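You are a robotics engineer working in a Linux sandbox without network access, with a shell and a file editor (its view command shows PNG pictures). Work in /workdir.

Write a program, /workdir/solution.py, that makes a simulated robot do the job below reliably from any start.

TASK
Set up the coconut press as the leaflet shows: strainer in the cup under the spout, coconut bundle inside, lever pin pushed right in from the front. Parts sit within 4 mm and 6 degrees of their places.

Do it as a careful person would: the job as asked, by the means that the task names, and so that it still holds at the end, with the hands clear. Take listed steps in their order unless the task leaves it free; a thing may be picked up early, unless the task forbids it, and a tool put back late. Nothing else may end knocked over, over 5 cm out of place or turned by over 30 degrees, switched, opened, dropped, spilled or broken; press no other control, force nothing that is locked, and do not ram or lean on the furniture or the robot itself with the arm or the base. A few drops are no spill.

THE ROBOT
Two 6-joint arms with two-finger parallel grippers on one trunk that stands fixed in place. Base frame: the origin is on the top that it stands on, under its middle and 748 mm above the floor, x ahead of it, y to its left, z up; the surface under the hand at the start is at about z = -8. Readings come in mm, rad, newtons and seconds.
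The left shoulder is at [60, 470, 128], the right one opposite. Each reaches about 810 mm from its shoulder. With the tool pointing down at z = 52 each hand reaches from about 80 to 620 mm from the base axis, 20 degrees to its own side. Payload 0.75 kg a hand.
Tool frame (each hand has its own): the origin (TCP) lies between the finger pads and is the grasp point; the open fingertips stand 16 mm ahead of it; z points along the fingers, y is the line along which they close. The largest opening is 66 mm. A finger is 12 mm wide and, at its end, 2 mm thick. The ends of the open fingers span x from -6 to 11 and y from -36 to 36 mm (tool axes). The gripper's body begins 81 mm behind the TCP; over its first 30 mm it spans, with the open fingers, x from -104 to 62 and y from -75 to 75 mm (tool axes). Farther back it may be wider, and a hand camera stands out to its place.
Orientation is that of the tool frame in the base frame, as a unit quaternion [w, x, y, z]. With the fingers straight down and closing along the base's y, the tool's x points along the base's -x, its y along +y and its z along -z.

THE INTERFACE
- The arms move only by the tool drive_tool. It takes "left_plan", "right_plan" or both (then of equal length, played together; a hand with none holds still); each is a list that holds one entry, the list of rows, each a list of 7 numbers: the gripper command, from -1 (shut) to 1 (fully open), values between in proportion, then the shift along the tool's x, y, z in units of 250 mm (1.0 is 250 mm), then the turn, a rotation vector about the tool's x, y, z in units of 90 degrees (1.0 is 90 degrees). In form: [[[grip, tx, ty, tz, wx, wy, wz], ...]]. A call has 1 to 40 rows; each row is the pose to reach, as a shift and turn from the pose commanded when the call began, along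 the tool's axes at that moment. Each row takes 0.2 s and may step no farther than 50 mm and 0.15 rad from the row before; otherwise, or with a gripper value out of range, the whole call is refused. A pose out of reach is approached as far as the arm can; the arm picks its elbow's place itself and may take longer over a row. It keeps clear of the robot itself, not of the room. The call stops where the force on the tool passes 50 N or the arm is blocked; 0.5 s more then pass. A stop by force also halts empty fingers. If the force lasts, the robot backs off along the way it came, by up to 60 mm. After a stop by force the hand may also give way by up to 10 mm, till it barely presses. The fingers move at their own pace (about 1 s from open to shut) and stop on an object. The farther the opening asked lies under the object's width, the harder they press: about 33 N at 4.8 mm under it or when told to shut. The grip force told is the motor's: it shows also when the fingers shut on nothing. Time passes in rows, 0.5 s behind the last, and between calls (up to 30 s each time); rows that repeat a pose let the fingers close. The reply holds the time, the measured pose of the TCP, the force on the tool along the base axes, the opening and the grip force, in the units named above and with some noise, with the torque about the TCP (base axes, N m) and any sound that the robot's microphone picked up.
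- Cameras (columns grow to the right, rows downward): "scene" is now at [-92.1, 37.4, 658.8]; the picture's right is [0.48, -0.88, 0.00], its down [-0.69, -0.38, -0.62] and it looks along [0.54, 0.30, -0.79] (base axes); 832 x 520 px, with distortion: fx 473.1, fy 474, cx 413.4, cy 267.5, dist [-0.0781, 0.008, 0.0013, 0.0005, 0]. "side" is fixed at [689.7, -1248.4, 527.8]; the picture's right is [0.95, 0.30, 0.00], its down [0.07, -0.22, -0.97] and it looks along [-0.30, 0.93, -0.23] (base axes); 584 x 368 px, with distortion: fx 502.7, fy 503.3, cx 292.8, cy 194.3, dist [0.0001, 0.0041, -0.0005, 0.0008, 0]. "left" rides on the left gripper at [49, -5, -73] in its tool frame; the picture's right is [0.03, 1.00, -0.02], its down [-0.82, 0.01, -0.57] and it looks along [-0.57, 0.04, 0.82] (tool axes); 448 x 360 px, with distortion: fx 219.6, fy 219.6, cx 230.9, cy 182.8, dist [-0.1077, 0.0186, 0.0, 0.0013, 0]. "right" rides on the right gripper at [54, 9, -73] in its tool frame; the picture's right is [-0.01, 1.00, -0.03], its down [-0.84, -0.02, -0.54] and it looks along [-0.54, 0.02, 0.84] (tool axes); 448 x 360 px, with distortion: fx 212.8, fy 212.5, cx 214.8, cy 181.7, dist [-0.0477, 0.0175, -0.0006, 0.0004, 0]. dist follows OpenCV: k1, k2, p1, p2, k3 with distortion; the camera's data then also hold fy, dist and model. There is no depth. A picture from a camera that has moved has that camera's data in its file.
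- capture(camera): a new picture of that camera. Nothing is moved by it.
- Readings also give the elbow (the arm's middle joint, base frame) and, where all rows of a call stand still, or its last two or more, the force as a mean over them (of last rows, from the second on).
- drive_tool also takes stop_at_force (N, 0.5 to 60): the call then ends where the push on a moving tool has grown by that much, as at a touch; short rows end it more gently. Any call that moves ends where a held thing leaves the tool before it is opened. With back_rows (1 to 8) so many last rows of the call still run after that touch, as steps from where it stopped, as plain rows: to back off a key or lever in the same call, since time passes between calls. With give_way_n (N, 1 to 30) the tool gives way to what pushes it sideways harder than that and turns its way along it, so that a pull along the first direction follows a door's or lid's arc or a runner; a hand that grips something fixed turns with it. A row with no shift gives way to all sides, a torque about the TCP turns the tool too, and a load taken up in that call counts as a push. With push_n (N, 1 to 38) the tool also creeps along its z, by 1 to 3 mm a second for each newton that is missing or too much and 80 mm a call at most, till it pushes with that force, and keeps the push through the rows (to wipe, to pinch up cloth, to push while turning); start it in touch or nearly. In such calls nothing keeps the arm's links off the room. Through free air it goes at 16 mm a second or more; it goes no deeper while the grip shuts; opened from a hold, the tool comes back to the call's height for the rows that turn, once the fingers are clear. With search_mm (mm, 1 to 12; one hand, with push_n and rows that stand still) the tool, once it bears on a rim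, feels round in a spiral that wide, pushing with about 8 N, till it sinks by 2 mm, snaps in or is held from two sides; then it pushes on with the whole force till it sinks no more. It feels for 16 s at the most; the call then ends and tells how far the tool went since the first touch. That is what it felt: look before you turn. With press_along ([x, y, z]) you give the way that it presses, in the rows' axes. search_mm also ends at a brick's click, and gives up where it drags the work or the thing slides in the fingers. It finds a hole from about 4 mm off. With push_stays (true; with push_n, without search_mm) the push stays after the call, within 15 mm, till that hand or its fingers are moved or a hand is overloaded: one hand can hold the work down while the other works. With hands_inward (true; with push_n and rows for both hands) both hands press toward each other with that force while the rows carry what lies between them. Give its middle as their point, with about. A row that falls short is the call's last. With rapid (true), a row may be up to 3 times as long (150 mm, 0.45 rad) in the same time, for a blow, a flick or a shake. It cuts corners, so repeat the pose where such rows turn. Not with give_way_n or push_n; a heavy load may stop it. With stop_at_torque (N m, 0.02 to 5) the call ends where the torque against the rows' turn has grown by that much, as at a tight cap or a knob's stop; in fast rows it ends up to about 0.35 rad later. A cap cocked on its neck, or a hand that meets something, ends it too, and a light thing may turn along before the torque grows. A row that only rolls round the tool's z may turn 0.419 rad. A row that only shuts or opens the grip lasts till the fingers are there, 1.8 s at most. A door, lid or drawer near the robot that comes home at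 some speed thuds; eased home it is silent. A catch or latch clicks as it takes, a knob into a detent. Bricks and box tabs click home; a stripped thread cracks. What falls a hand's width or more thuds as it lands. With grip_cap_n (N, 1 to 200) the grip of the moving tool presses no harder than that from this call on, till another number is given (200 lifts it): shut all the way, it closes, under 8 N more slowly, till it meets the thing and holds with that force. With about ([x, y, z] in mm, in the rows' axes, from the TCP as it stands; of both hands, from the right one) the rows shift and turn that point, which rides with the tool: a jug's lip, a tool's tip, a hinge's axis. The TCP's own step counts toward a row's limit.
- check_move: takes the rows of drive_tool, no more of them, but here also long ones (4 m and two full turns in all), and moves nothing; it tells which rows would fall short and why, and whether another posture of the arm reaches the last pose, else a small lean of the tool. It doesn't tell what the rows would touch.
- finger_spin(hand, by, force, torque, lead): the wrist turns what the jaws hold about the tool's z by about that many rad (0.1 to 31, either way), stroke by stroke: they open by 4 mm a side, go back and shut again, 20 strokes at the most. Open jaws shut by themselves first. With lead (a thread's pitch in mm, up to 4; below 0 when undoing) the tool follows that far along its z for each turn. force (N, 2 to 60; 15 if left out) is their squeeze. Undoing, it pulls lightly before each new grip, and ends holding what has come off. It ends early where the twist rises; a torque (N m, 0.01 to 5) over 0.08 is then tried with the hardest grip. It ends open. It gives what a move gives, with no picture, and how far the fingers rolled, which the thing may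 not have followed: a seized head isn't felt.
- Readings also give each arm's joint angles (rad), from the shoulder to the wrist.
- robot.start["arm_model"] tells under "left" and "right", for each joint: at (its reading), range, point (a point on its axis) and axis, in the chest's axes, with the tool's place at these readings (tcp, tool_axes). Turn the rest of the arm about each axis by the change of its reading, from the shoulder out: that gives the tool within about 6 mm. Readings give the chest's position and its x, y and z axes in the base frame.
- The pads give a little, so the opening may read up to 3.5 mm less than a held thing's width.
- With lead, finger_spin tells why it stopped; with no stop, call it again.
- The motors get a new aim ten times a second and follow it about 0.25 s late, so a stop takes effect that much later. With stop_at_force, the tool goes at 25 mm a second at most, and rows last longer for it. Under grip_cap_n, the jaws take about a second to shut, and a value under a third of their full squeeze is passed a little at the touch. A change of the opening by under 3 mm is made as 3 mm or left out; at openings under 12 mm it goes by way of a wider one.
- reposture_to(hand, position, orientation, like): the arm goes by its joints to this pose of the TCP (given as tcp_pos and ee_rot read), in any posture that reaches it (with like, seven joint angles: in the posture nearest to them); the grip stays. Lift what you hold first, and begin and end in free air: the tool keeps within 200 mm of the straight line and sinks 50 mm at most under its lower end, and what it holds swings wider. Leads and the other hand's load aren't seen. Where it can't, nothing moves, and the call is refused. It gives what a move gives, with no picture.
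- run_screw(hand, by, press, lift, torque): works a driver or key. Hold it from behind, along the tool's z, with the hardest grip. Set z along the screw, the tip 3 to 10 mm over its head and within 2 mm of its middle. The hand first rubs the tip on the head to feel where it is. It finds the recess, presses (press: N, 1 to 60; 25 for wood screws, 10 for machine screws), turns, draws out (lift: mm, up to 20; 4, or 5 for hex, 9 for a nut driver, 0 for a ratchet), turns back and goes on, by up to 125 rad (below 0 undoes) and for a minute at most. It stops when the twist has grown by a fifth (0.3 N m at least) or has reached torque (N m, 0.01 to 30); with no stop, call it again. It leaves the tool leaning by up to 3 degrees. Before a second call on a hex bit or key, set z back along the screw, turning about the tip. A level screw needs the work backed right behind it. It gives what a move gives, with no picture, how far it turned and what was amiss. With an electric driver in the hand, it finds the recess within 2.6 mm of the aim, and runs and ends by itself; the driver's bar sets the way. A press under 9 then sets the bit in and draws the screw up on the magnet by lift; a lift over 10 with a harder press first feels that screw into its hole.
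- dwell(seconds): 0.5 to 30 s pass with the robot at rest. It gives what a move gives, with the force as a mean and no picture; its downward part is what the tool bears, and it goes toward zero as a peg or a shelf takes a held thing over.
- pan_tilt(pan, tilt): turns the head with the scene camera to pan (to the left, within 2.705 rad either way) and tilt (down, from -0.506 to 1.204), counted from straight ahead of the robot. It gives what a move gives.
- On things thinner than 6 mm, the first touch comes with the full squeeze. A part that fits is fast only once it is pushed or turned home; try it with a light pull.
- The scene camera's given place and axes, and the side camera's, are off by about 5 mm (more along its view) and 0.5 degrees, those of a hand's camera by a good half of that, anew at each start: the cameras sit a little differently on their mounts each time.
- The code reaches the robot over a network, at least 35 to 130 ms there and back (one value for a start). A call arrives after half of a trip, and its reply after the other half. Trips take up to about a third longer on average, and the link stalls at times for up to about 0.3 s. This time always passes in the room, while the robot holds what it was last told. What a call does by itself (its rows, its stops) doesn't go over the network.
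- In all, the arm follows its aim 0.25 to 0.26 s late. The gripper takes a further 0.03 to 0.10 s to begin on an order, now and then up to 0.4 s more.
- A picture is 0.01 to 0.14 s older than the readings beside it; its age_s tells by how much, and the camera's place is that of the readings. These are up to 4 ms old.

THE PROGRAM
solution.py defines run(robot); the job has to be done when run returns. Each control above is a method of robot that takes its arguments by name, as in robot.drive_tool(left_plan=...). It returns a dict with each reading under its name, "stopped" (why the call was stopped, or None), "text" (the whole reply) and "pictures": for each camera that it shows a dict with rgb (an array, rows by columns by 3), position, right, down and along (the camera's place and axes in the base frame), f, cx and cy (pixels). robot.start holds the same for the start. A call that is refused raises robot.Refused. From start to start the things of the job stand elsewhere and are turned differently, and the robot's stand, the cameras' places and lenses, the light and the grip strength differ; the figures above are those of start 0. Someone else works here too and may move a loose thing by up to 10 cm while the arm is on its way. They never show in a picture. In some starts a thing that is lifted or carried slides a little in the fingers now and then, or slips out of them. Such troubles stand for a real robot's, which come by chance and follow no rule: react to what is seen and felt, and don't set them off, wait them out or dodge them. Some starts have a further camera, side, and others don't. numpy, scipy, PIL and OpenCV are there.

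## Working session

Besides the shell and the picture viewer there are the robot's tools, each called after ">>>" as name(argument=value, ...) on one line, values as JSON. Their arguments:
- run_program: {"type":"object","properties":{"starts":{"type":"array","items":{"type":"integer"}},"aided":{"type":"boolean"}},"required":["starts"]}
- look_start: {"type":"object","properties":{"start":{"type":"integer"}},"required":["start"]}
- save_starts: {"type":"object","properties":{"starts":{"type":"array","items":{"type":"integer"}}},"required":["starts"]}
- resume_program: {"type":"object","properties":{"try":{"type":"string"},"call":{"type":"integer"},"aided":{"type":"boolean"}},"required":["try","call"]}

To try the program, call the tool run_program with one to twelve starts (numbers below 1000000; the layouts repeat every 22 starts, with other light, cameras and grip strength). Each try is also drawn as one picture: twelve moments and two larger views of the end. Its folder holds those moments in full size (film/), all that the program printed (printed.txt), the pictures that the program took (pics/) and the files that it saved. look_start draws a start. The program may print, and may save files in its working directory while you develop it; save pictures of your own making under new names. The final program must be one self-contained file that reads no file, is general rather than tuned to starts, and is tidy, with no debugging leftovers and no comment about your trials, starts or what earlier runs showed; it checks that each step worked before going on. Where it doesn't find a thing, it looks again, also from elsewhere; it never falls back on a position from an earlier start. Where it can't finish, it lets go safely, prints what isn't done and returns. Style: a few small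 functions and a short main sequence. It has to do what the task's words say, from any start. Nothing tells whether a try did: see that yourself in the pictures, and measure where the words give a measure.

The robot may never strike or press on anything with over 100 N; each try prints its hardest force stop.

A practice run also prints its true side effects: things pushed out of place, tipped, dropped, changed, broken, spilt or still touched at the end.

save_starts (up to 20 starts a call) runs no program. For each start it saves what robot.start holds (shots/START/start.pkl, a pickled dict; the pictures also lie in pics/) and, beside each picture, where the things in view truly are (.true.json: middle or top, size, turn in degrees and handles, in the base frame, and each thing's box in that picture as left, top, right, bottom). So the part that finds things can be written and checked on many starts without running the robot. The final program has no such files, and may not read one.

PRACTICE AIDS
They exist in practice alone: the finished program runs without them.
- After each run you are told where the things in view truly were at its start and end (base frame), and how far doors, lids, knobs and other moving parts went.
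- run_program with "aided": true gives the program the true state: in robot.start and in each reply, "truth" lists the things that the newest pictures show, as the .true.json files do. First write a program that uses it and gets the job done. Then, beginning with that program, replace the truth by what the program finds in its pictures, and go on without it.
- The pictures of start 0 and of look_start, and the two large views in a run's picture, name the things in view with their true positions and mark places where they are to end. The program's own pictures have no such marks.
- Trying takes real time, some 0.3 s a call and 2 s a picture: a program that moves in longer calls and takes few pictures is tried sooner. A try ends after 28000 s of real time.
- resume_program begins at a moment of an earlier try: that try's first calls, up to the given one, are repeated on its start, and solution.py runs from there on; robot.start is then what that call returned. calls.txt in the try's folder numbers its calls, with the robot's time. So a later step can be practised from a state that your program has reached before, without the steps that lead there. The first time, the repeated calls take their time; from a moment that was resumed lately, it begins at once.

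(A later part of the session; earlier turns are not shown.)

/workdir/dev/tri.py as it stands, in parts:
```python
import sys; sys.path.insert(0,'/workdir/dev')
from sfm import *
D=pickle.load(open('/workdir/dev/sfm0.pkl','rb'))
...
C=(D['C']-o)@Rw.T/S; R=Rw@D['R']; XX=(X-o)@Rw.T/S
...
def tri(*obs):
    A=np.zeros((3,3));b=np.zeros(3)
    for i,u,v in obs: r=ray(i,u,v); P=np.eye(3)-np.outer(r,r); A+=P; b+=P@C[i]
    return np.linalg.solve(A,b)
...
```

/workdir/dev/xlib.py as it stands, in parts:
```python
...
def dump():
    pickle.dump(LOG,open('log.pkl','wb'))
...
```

View /tmp/a.png

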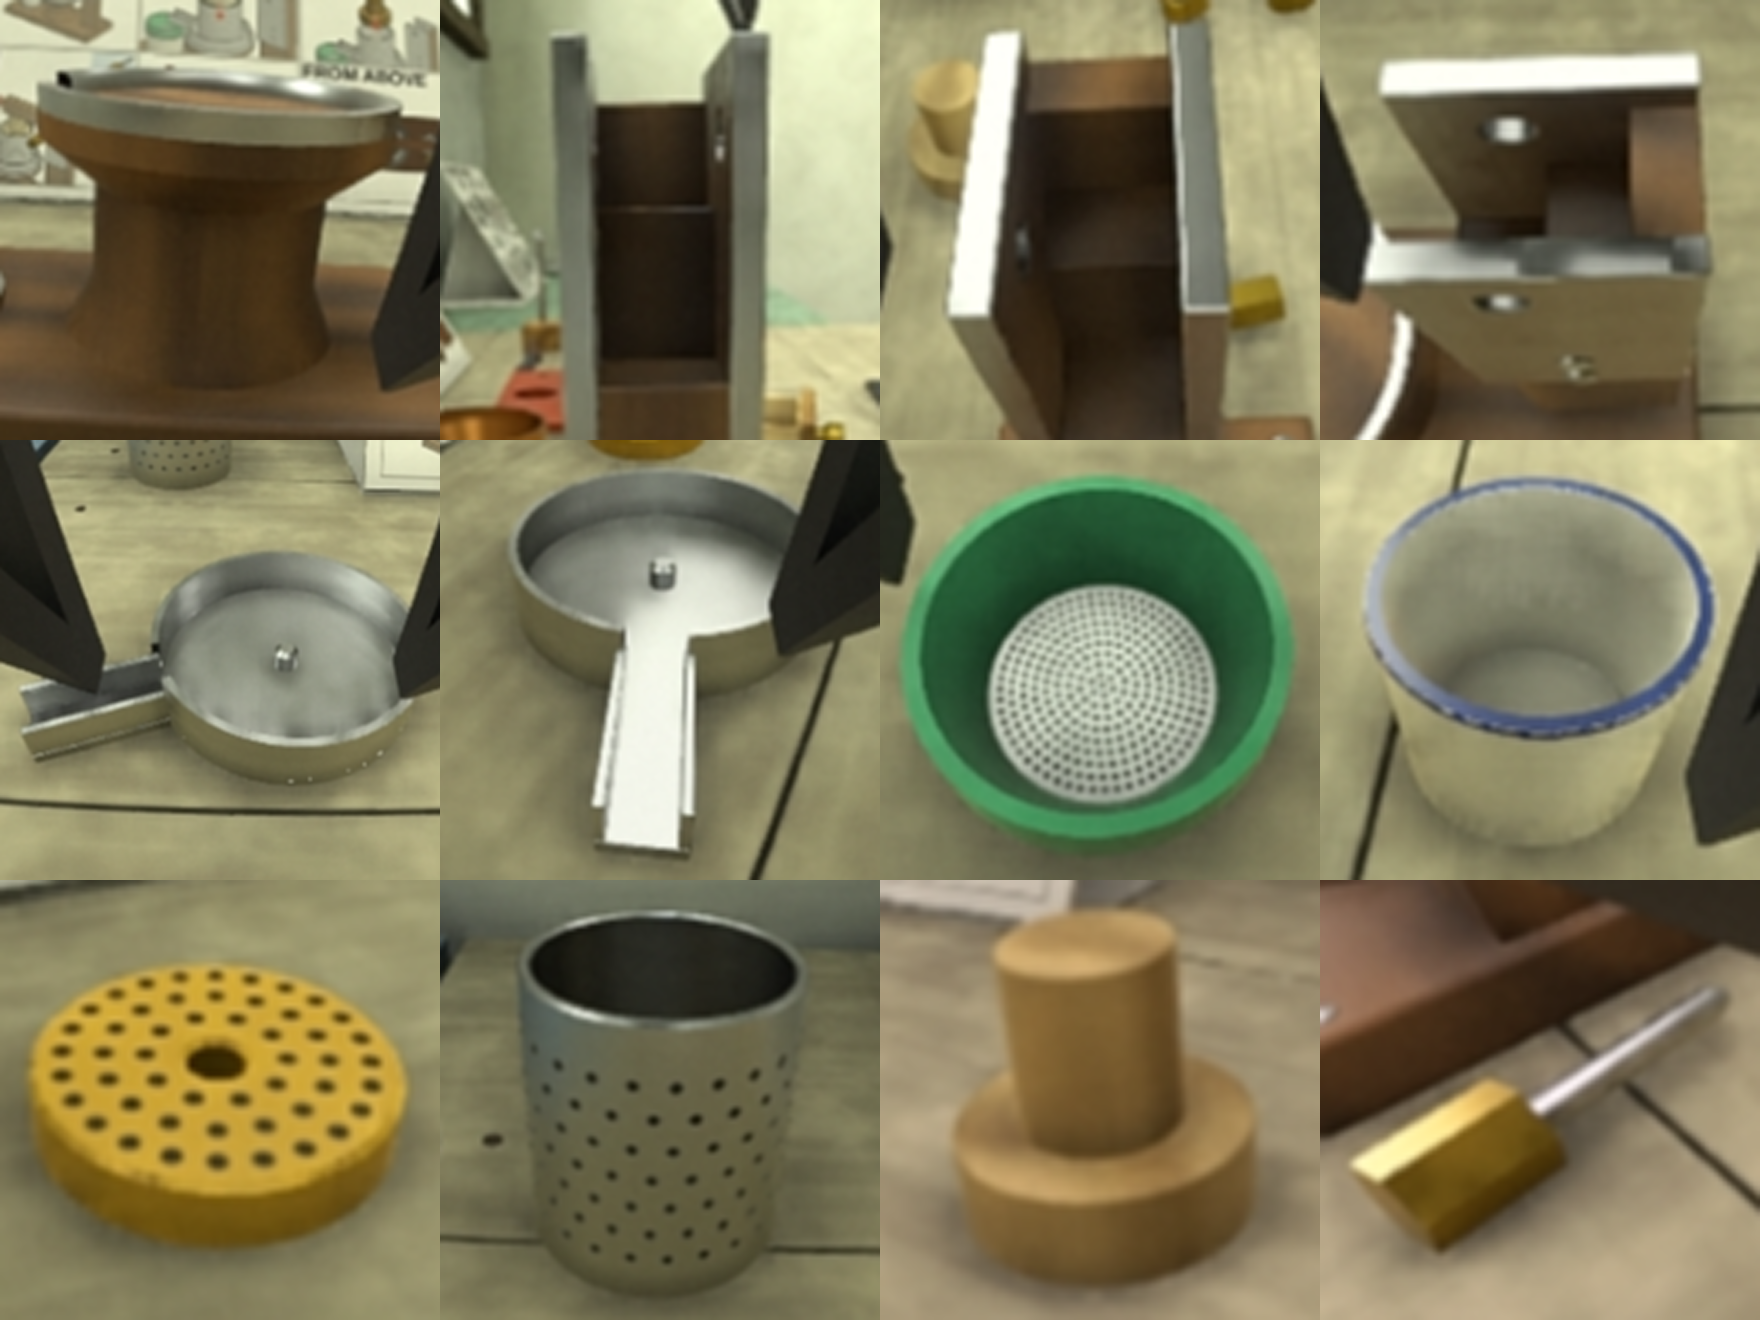

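```bash
cd /workdir; mkdir -p src; cat > src/a_geometry.py <<'E'
import itertools

import cv2
import numpy as np
from scipy import ndimage, sparse
from scipy.sparse.csgraph import connected_components
from scipy.spatial import ConvexHull
from scipy.spatial.transform import Rotation

inv, norm = np.linalg.inv, np.linalg.norm
RANDOM = np.random.default_rng(0)


# ---------------------------------------------------------------- poses and solids (mm, degrees)

def shift(x=0.0, y=0.0, z=0.0):
    pose = np.eye(4)
    pose[:3, 3] = x, y, z
    return pose


def turn(x=0.0, y=0.0, z=0.0):
    """The rotation by a rotation vector."""
    pose = np.eye(4)
    pose[:3, :3] = cv2.Rodrigues(np.radians([x, y, z], dtype=float))[0]
    return pose


def turn_of(pose):
    return Rotation.from_matrix(pose[:3, :3]).as_rotvec(degrees=True)


def nudged(pose, step):
    """The pose shifted by step[:3] and turned by step[3:6], along its own axes."""
    return pose @ shift(*step[:3]) @ turn(*step[3:6])


def step_between(start, end):
    relative = inv(start) @ end
    return np.r_[relative[:3, 3], turn_of(relative)]


def carry(pose, points):
    return np.asarray(points, float) @ pose[:3, :3].T + pose[:3, 3]


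def unit(vectors):
    return vectors / (norm(vectors, axis=-1, keepdims=True) + 1e-12)


def heading(vector):
    return np.degrees(np.arctan2(vector[1], vector[0]))


def tilt_of(pose):
    return np.degrees(np.arccos(np.clip(pose[2, 2], -1, 1)))


class Lathe:
    """A solid of revolution about the z axis of `at`; its (r, z) outline runs anticlockwise."""

    def __init__(self, outline, at=np.eye(4)):
        self.at, self.back = at, inv(at)
        self.corners = np.array(outline, float)
        self.sides = np.roll(self.corners, -1, 0) - self.corners
        self.normals = unit(self.sides[:, ::-1] * [1, -1])
        (_, self.low), (self.radius, self.high) = self.corners.min(0), self.corners.max(0)
        angles = np.radians(np.arange(0, 360, 15))
        self.hull = carry(at, [(r * np.cos(a), r * np.sin(a), z) for r, z in outline for a in angles])

    def distance(self, points):
        """Signed distance to the enclosing cylinder."""
        p = carry(self.back, points)
        out = np.hypot(p[..., 0], p[..., 1]) - self.radius
        over = np.maximum(p[..., 2] - self.high, self.low - p[..., 2])
        return np.where((out > 0) & (over > 0), np.hypot(out, over), np.maximum(out, over))

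    def hides(self, points, eye):
        p = carry(self.back, points)[:, None]
        ray = carry(self.back, eye) - p
        (r, z), (dr, dz) = self.corners.T, self.sides.T + [[0], [1e-3]]
        base, slope = r * dz + (p[..., 2] - z) * dr, ray[..., 2] * dr
        a = dz ** 2 * (ray[..., :2] ** 2).sum(-1) - slope ** 2 + 1e-12
        b = dz ** 2 * (ray * p)[..., :2].sum(-1) - base * slope
        square = b * b - a * (dz ** 2 * (p[..., :2] ** 2).sum(-1) - base ** 2)
        t = (np.sqrt(np.abs(square)) * [[[1]], [[-1]]] - b) / a
        hit = p + t[..., None] * ray
        along = (np.hypot(hit[..., 0], hit[..., 1]) - r) * dr + (hit[..., 2] - z) * dz
        on_side = (along > 0) & (along < dr ** 2 + dz ** 2) & ((base + slope * t) * dz > 0)
        return ((square >= 0) & (t > 0) & (t < 1) & on_side).any((0, 2))

    def edges(self, eye, pitch):
        """Rims and silhouettes: points, tangents and outward directions."""
        eye = carry(self.back, eye)
        rows = []
        before = np.roll(self.normals, 1, 0)
        for (r, z), side, normal, last in zip(self.corners, self.sides, self.normals, before):
            if r > 0 and normal @ last < 0.85:
                angles = np.linspace(0, 2 * np.pi, max(12, int(2 * np.pi * r / pitch)), endpoint=False)
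                rows += [(a, r, z, 0, 0, 1, *unit(normal + last)) for a in angles]
            facing = (normal[0] * r + normal[1] * (z - eye[2])) / (normal[0] * norm(eye[:2]) + 1e-9)
            if normal[0] > 0 and abs(facing) < 1:
                count = int(norm(side) / pitch + 0.5)
                for sign, k in itertools.product((1, -1), range(count)):
                    angle = np.arctan2(eye[1], eye[0]) + sign * np.arccos(facing)
                    rows.append((angle, *((r, z) + side * (k + 0.5) / count), *unit(side), 0, *normal))
        a, r, z, t_r, t_z, t_round, n_r, n_z = np.reshape(rows, (-1, 8)).T
        c, s = np.cos(a), np.sin(a)
        tangents = np.c_[t_r * c - t_round * s, t_r * s + t_round * c, t_z]
        axes = self.at[:3, :3].T
        return carry(self.at, np.c_[r * c, r * s, z]), tangents @ axes, np.c_[n_r * c, n_r * s, n_z] @ axes


class Block:
    """The convex hull of some corners."""

    def __init__(self, corners):
        self.hull = np.array(corners, float)
        shell = ConvexHull(self.hull)
        normals = shell.equations[:, :3]
        self.planes = np.unique(shell.equations.round(6), axis=0)
        self.creases = [(*self.hull[np.delete(shell.simplices[i], k)], unit(normals[i] + normals[j]))
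                        for i, row in enumerate(shell.neighbors) for k, j in enumerate(row)
                        if i < j and normals[i] @ normals[j] < 0.85]

    def heights(self, points):
        return points @ self.planes[:, :3].T + self.planes[:, 3]

    def distance(self, points):
        return self.heights(points).max(-1)

    def hides(self, points, eye):
        near = self.heights(points)
        drop = near - self.heights(eye) + 1e-12
        enter = np.where(drop > 0, near / drop, 0).max(1)
        leave = np.where(drop < 0, near / drop, 1).min(1)
        return enter < leave

    def edges(self, eye, pitch):
        rows = []
        for a, b, outward in self.creases:
            count = int(norm(b - a) / pitch)
            rows += [(a + (b - a) * (k + 0.5) / count, unit(b - a), outward) for k in range(count)]
        return np.reshape(rows, (-1, 3, 3)).transpose(1, 0, 2)


def box(xs, ys, zs):
    return Block(list(itertools.product(xs, ys, zs)))


def rod(radius, low, high, at=np.eye(4)):
    return Lathe([(0, low), (radius, low), (radius, high), (0, high)], at)
E
cat > dev/measure.py <<'E'
import sys; sys.path[:0]=['/workdir/dev','/workdir/src']
from a_geometry import *
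import tri
from tri import D,R,C,K
def proj(i,X):
    c=(X-C[i])@R[i]; p=D['pics'][i]; x=c[:,:2]/np.maximum(c[:,2:],1); r2=(x*x).sum(1); k1,k2,p1,p2,_=p['dist']
    xd=x*(1+k1*r2+k2*r2*r2)[:,None]+np.c_[2*p1*x[:,0]*x[:,1]+p2*(r2+2*x[:,0]**2),p1*(r2+2*x[:,1]**2)+2*p2*x[:,0]*x[:,1]]
    return xd*[p['f'],p['fy']]+[p['cx'],p['cy']]
MASK={c:cv2.dilate(((np.percentile([cv2.cvtColor(p['rgb'],cv2.COLOR_RGB2GRAY) for p,n in zip(D['pics'],D['names']) if n==c],80,axis=0)<75)*255).astype(np.uint8),np.ones((9,9))) for c in ('left','right')}
def edges(sol,i,pitch=2):
    E=[s.edges(C[i],pitch) for s in sol]; return [np.vstack([e[k] for e in E]) for k in range(3)]
def vis(sol,i,P,O):
    ok=np.ones(len(P),bool)
    for s in sol: ok&=~s.hides(P+0.25*O,C[i])
    uv=proj(i,P); h,w=D['pics'][i]['rgb'].shape[:2]
    ok&=(uv[:,0]>3)&(uv[:,1]>3)&(uv[:,0]<w-4)&(uv[:,1]<h-4)
    if D['names'][i] in MASK: ok&=MASK[D['names'][i]][np.clip(uv[:,1],0,h-1).astype(int),np.clip(uv[:,0],0,w-1).astype(int)]==0
    return ok
from scipy.spatial import cKDTree
def fit(build,P,views,sig=(3,2,1.5,1,1,.7,.7),fixed=()):
    names=[k for k in P if k not in fixed]
    for sg in sig:
        sol=build(**P); alt=[build(**{**P,k:P[k]+.02}) for k in names]; A=[];b=[];W=[]
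        for i in views:
            X,T,O=edges(sol,i); ok=vis(sol,i,X,O); X,T=X[ok],T[ok]
            if len(X)<5: continue
            uv=proj(i,X); t=unit(proj(i,X+.1*T)-uv); n=t[:,::-1]*[1,-1]; J=[]
            for a in alt:
                X2=edges(a,i)[0]; d,j=cKDTree(X2).query(X); J.append(np.where(d<.1,((proj(i,X2[j])-uv)*n).sum(1)/.02,0))
            off=np.arange(-6,6.01,.1); im=D['pics'][i]['rgb'].astype(np.float32); im=cv2.GaussianBlur(im,(0,0),.5)
            def samp(o):
                q=(uv[:,None]+(off+o)[None,:,None]*n[:,None]); return sum(cv2.remap(im,(q+k*t[:,None]).astype(np.float32),None,cv2.INTER_CUBIC) for k in (-1,0,1))/3
            g=norm(samp(.6)-samp(-.6),axis=2); pk=(g==ndimage.maximum_filter1d(g,9,axis=1))*g/(g+10)*np.exp(-.5*(off/sg)**2)
            k=pk.argmax(1); A.append(np.array(J).T); b.append(off[k]); W.append(pk.max(1)**2)
        A=np.vstack(A); b=np.concatenate(b); W=np.concatenate(W); H=A.T@(A*W[:,None])+np.eye(len(names))*.3
        dx=np.linalg.solve(H,A.T@(W*b))
        for k,d in zip(names,dx): P[k]+=d
    print('rms %.2f'%np.sqrt((W*b*b).sum()/W.sum()),', '.join(f'{k}={P[k]:.1f}'+('?' if s>.5 else '') for k,s in zip(names,np.sqrt(np.diag(inv(H))))))
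    return P
def show(sol,i,size=440,centre=None,w=None):
    X,T,O=edges(sol,i); uv=proj(i,X[vis(sol,i,X,O)])
    if len(uv)==0: return np.zeros((size,size,3),np.uint8)
    c=(uv.min(0)+uv.max(0))/2 if centre is None else proj(i,np.array([centre]))[0]; w=w or np.ptp(uv,axis=0).max()+14; k=size/w
    im=cv2.warpAffine(D['pics'][i]['rgb'][:,:,::-1],np.array([[-k,0,size/2+k*c[0]],[0,-k,size/2+k*c[1]]]),(size,size),flags=cv2.INTER_CUBIC)
    im=(255*(im/255.)**.75).astype(np.uint8)
    for u in (c-uv)*k+size/2: cv2.circle(im,tuple((u*16).astype(int)),14,(255,0,255),-1,cv2.LINE_AA,4)
    return im
def sheet(t,f='/tmp/a.png',n=4):
    while len(t)%n: t.append(t[0]*0)
    cv2.imwrite(f,np.vstack([np.hstack(t[i:i+n]) for i in range(0,len(t),n)]))
def near(p,n=10,d=400):
    out=[]
    for i in np.argsort(norm(C-p,axis=1)):
        if D['cnt'][i]>=25 and D['names'][i] in MASK and ((p-C[i])@R[i])[2]>.6*norm(p-C[i]) and vis([],i,np.array([p],float),np.zeros((1,3)))[0] and norm(C[i]-p)<d: out.append(int(i))
    return out[:n]
def W(x,y): return (x-300-1)/tri.S,(y-100)/tri.S
E
cat > dev/m1.py <<'E'
from measure import *
T=[]
def do(name,build,xy,fixed=(),k=(0,1),**P):
    P['x'],P['y']=W(*xy); v=near(np.array([P['x'],P['y'],20.])); print(name,v)
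    fit(build,P,v,(4,3,2),[q for q in P if q not in ('x','y','a')]); fit(build,P,v,(1.5,1,1,.7,.7),fixed=fixed); T.extend(show(build(**P),v[i]) for i in k)
do('cup',lambda x,y,r0,r1,ri,h,rf,hf:[Lathe([(0,0),(r0,0),(r1,h),(ri,h),(rf,hf),(0,hf)],shift(x,y))],(89,266),r0=24,r1=29.3,ri=27,h=48,rf=21,hf=3)
do('strainer',lambda x,y,r0,r2,r1,hc,ri,h,rf,hf:[Lathe([(0,0),(r0,0),(r2,hc),(r1,hc),(r1,h),(ri,h),(rf,hf),(0,hf)],shift(x,y))],(214,499),r0=21,r2=25,hc=17,r1=29,ri=26,h=24,rf=19,hf=2,k=(0,2))
do('disc',lambda x,y,r,rt,hc,h,ri:[Lathe([(ri,0),(r,0),(r,hc),(rt,h),(ri,h)],shift(x,y))],(416,352),r=29,rt=27.5,hc=10,h=12,ri=5,k=(0,))
do('sleeve',lambda x,y,r,rt,h,ri:[Lathe([(ri,0),(r,0),(rt,h),(ri,h)],shift(x,y))],(509,522),r=32,rt=32.3,h=75,ri=30.5,k=(0,1))
do('plunger',lambda x,y,r,rb,h1,rk,h:[Lathe([(0,0),(rb,0),(r,3),(r,h1),(rk,h1),(rk,h),(0,h)],shift(x,y))],(444,-93),r=29,rb=27,h1=20,rk=16,h=55.5,k=(1,))
do('bundle',lambda x,y,r0,r1,r2,r3,r4,r5,rr,h:[Lathe([(0,0),(r0,0),(r1,7),(r2,17),(r3,27),(r4,35),(r5,39),(0,39)],shift(x,y)),Lathe([(rr-1.5,39),(rr,39),(rr,h),(rr-1.5,h)],shift(x,y))],(224,-92),r0=21,r1=26,r2=27,r3=26,r4=20,r5=10,rr=8,h=40,k=(0,1))
def pan(x,y,a,r0,r,ri,h,rf,hf,rp,hp,l,w,hs):
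    at=shift(x,y)@turn(z=a); B=lambda *q:Block(carry(at,list(itertools.product(*q))))
    return [Lathe([(0,0),(r0,0),(r,h),(ri,h),(rf,hf),(rp,hf),(rp,hp),(0,hp)],at),B((-l,-45),(-w,-w+2),(0,hs)),B((-l,-45),(w-2,w),(0,hs)),B((-l,-45),(-w,w),(0,hf))]
do('pan',pan,(343+8.8,471-17.4),a=-63,r0=45.5,r=46,ri=44,h=22,rf=43.5,hf=3,rp=3.5,hp=10,l=88,w=10,hs=12,k=(0,1))
sheet(T)
E
cd dev; python3 m1.py
```

```text
cup [22, 21, 23, 16, 51, 57]
rms 0.91 x=-227.0, y=180.4
rms 0.40 r0=24.2, r1=28.9, ri=27.9, h=48.0, rf=21.5?, hf=4.5, x=-226.6, y=180.5
strainer [24, 23]
rms 1.04 x=-91.9, y=431.8
rms 0.39 r0=21.0?, r2=25.0?, hc=14.2?, r1=28.5, ri=26.4, h=24.2, rf=18.5, hf=1.7?, x=-90.9, y=431.7Traceback (most recent call last):
  File "/workdir/dev/m1.py", line 7, in <module>
    do('strainer',lambda x,y,r0,r2,r1,hc,ri,h,rf,hf:[Lathe([(0,0),(r0,0),(r2,hc),(r1,hc),(r1,h),(ri,h),(rf,hf),(0,hf)],shift(x,y))],(214,499),r0=21,r2=25,hc=17,r1=29,ri=26,h=24,rf=19,hf=2,k=(0,2))
    ~~^^^^^^^^^^^^^^^^^^^^^^^^^^^^^^^^^^^^^^^^^^^^^^^^^^^^^^^^^^^^^^^^^^^^^^^^^^^^^^^^^^^^^^^^^^^^^^^^^^^^^^^^^^^^^^^^^^^^^^^^^^^^^^^^^^^^^^^^^^^^^^^^^^^^^^^^^^^^^^^^^^^^^^^^^^^^^^^^^^^^^^^^^^^^^^
  File "/workdir/dev/m1.py", line 5, in do
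    fit(build,P,v,(4,3,2),[q for q in P if q not in ('x','y','a')]); fit(build,P,v,(1.5,1,1,.7,.7),fixed=fixed); T.extend(show(build(**P),v[i]) for i in k)
                                                                                                                 ~~~~~~~~^^^^^^^^^^^^^^^^^^^^^^^^^^^^^^^^^^
  File "/workdir/dev/m1.py", line 5, in <genexpr>
    fit(build,P,v,(4,3,2),[q for q in P if q not in ('x','y','a')]); fit(build,P,v,(1.5,1,1,.7,.7),fixed=fixed); T.extend(show(build(**P),v[i]) for i in k)
                                                                                                                                          ~^^^
IndexError: list index out of range
```

View /tmp/a.png

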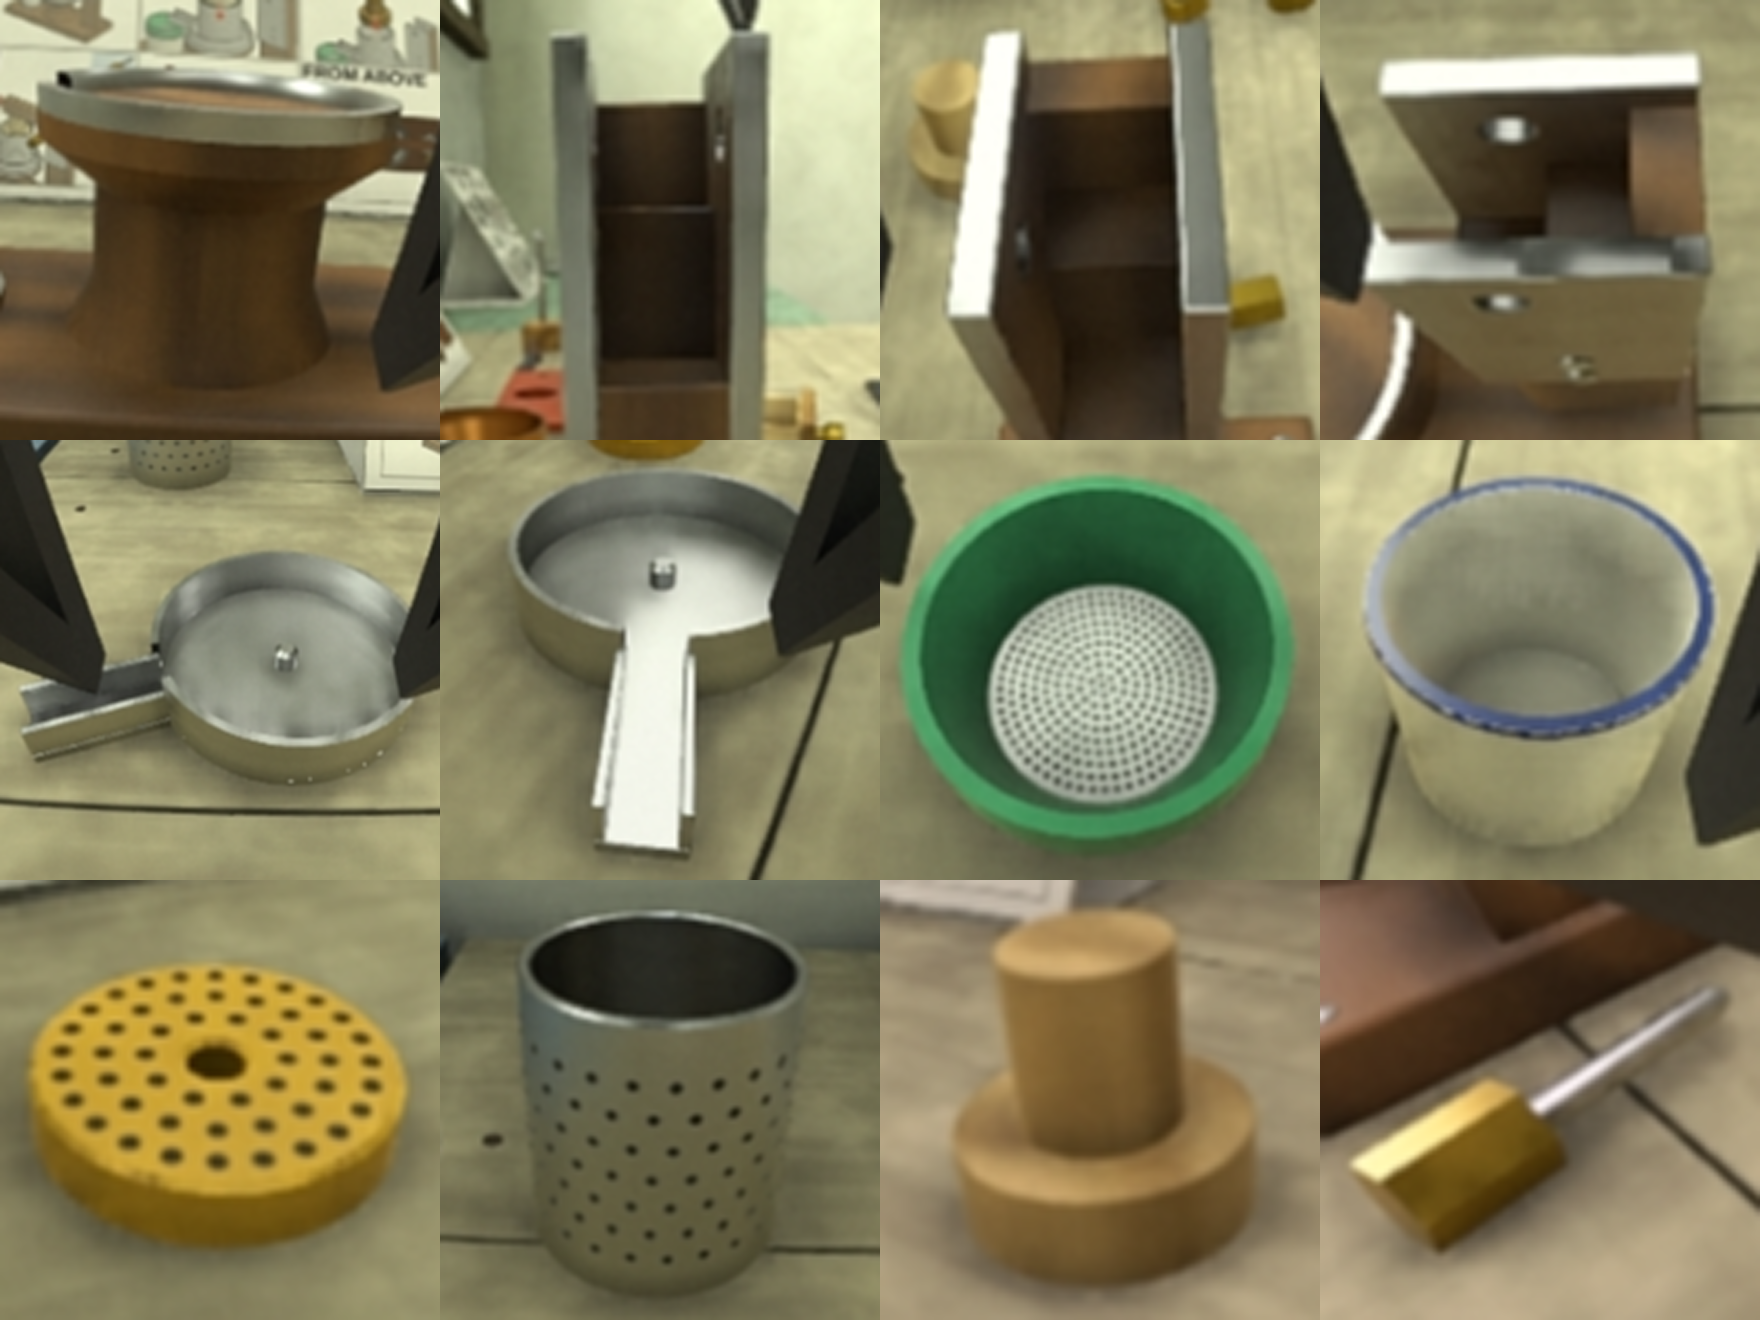

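```bash
cd /workdir/dev; sed -i "s/D\['cnt'\]\[i\]>=25/D['cnt'][i]>=10/" measure.py; python3 m1.py
cat > m2.py <<'E'
from measure import *
T=[]
def press(x,y,a,x0,x1,w,h,cx,cr,cri,ch,pr,pri,ph,ph1,ph2,pr2,ph3,kx0,kx1,kw,kwi,kz0,kz1,px0,px1,pz,lx,lz,bx,bz,hx,hz,hr,sx0,sx1,sy,sr):
    at=shift(x,y)@turn(z=a); B=lambda *q:Block(carry(at,list(itertools.product(*q))))
    return [B((x0,x1),(-w,w),(0,h)),Lathe([(cri,h),(cr,h),(cr,ch),(cri,ch)],at@shift(cx)),
      Lathe([(0,h),(pr2+5,h),(pr2,h+14),(pr2,ph3),(pr,ph2),(pr,ph),(pri,ph),(pri-1.5,ph1),(0,ph1)],at),
      B((kx0,kx1),(-kw,-kwi),(kz0,kz1)),B((kx0,kx1),(kw,kwi),(kz0,kz1)),B((px0,px1),(-kwi,kwi),(h,pz)),B((lx,px1),(-kwi,kwi),(pz,lz)),B((bx,px1),(-kwi,kwi),(lz,bz)),
      rod(hr,0,.3,at@shift(hx,-kw,hz)@turn(90))]+[rod(sr,0,.6,at@shift(sx,k*sy,h)) for sx in (sx0,sx1) for k in (1,-1)]
P=dict(x=43,y=58,a=-86.5,x0=-162,x1=130,w=54,h=18,cx=-88,cr=28,cri=25,ch=22,pr=51,pri=48,ph=90,ph1=85,ph2=78,pr2=33,ph3=62,kx0=73,kx1=122,kw=17,kwi=12,kz0=132,kz1=233,px0=75,px1=120,pz=165,lx=95,lz=203,bx=110,bz=225,hx=90,hz=217.3,hr=5.5,sx0=-150,sx1=118,sy=42,sr=4.5)
o=tri.tri((7,124,231),(3,128,229),(4,87,279),(14,236,119)); print(o, tri.tri((3,75,258),(7,82,239),(15,209,166)))
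P['x'],P['y'],P['ph']=o; P['ph1']=o[2]-5; P['ph2']=o[2]-12; P['ph3']=o[2]-26
at=inv(shift(*o[:2])@turn(z=-86.5)); q=carry(at,[[31.1,-15.2,231.9],[33.8,-62.8,233.8],[32.7,-31.6,217.3],[-20.3,215.3,18],[-2.2,-75.1,18.2],tri.tri((3,75,258),(7,82,239),(15,209,166))]); print(q.round(1))
d=q[0,0]-73
for k in 'kx0 kx1 px0 px1 lx bx hx'.split(): P[k]+=d
P.update(x0=q[3,0],x1=q[4,0],cx=q[5,0],sx0=q[3,0]+11,sx1=q[4,0]-11)
v=[0,1,2,3,4,5,6,7,8,9,10,11,12,13,14,15,50,51,54,57,58,59,63]
fit(press,P,v,(4,3,2,2,1.5,1,1,.7)); import pickle; pickle.dump(P,open('press.pkl','wb'))
s=press(**P); at=shift(P['x'],P['y'])@turn(z=P['a'])
T+=[show(s,i) for i in (3,14,54,51)]+[show(s,i,centre=carry(at,[P['hx']+8,0,205]),w=130) for i in (5,8,9,10,11,12)]+[show(s,15,centre=carry(at,[P['cx'],0,20]),w=90),show(s,5,centre=carry(at,[0,0,80]),w=160)]
sheet(T,'/tmp/b.png')
E
time python3 m2.py
```

```text
cup [22, 21, 23, 16, 51, 57]
rms 0.91 x=-227.0, y=180.4
rms 0.40 r0=24.2, r1=28.9, ri=27.9, h=48.0, rf=21.5?, hf=4.5, x=-226.6, y=180.5
strainer [25, 24, 23]
rms 1.04 x=-92.5, y=431.9
rms 0.45 r0=21.0?, r2=25.0?, hc=16.2?, r1=29.0, ri=26.8, h=24.7, rf=18.8, hf=1.5, x=-92.2, y=431.9
disc [30, 29, 54, 51, 31, 32, 28, 15, 50, 0]
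rms 0.88 x=126.3, y=272.5
rms 0.29 r=28.7, rt=28.4?, hc=11.1, h=11.1, ri=4.7, x=127.4, y=272.3
sleeve [33, 32, 31, 26, 27, 25]
rms 0.72 x=227.7, y=455.7
rms 0.30 r=32.7, rt=32.8, h=74.2, ri=30.1, x=229.0, y=455.5
plunger [42, 43, 38, 41, 40, 5, 4, 12]
rms 0.50 x=155.6, y=-207.9
rms 0.25 r=28.7, rb=28.1?, h1=19.5, rk=15.7, h=54.9, x=155.9, y=-208.1
bundle [37, 36, 18, 19, 7, 8, 20, 44, 9]
rms 0.67 x=-82.1, y=-206.4
rms 0.44 r0=20.2, r1=25.6?, r2=27.0, r3=26.7, r4=18.7?, r5=8.5?, rr=8.0, h=39.9, x=-82.0, y=-206.0
pan [27, 28, 29, 26, 25, 31, 24, 23, 50, 34]
rms 0.90 a=-62.5, x=57.8, y=382.6
rms 0.29 a=-62.4, r0=45.5, r=46.2, ri=43.4, h=21.9, rf=43.6, hf=3.6, rp=3.7, hp=9.7, l=88.1, w=9.7, hs=11.2, x=58.5, y=382.6
[34.28313002 66.72017836 95.45903115] [ 34.67504563 166.46990047  23.94726324]
[[  81.6   -8.2  231.9]
 [ 129.2   -8.4  233.8]
 [  98.    -7.6  217.3]
 [-151.6  -45.4   18. ]
 [ 139.3  -45.1   18.2]
 [ -99.5    6.5   23.9]]
rms 0.42 x=36.6, y=67.8, a=-85.8, x0=-146.4, x1=139.2, w=54.2, h=20.2, cx=-99.0, cr=28.4, cri=27.9, ch=23.2, pr=51.0, pri=49.3, ph=95.3, ph1=92.8, ph2=84.4, pr2=33.5, ph3=70.8, kx0=82.7, kx1=130.4, kw=18.9, kwi=12.8, kz0=132.5, kz1=232.4, px0=83.0, px1=130.3, pz=170.6, lx=104.1, lz=203.4, bx=119.7, bz=226.1, hx=100.3, hz=217.9, hr=4.5, sx0=-141.4, sx1=131.0, sy=46.2, sr=5.4
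real	2m56.523s
user	2m58.243s
sys	0m0.325s
```

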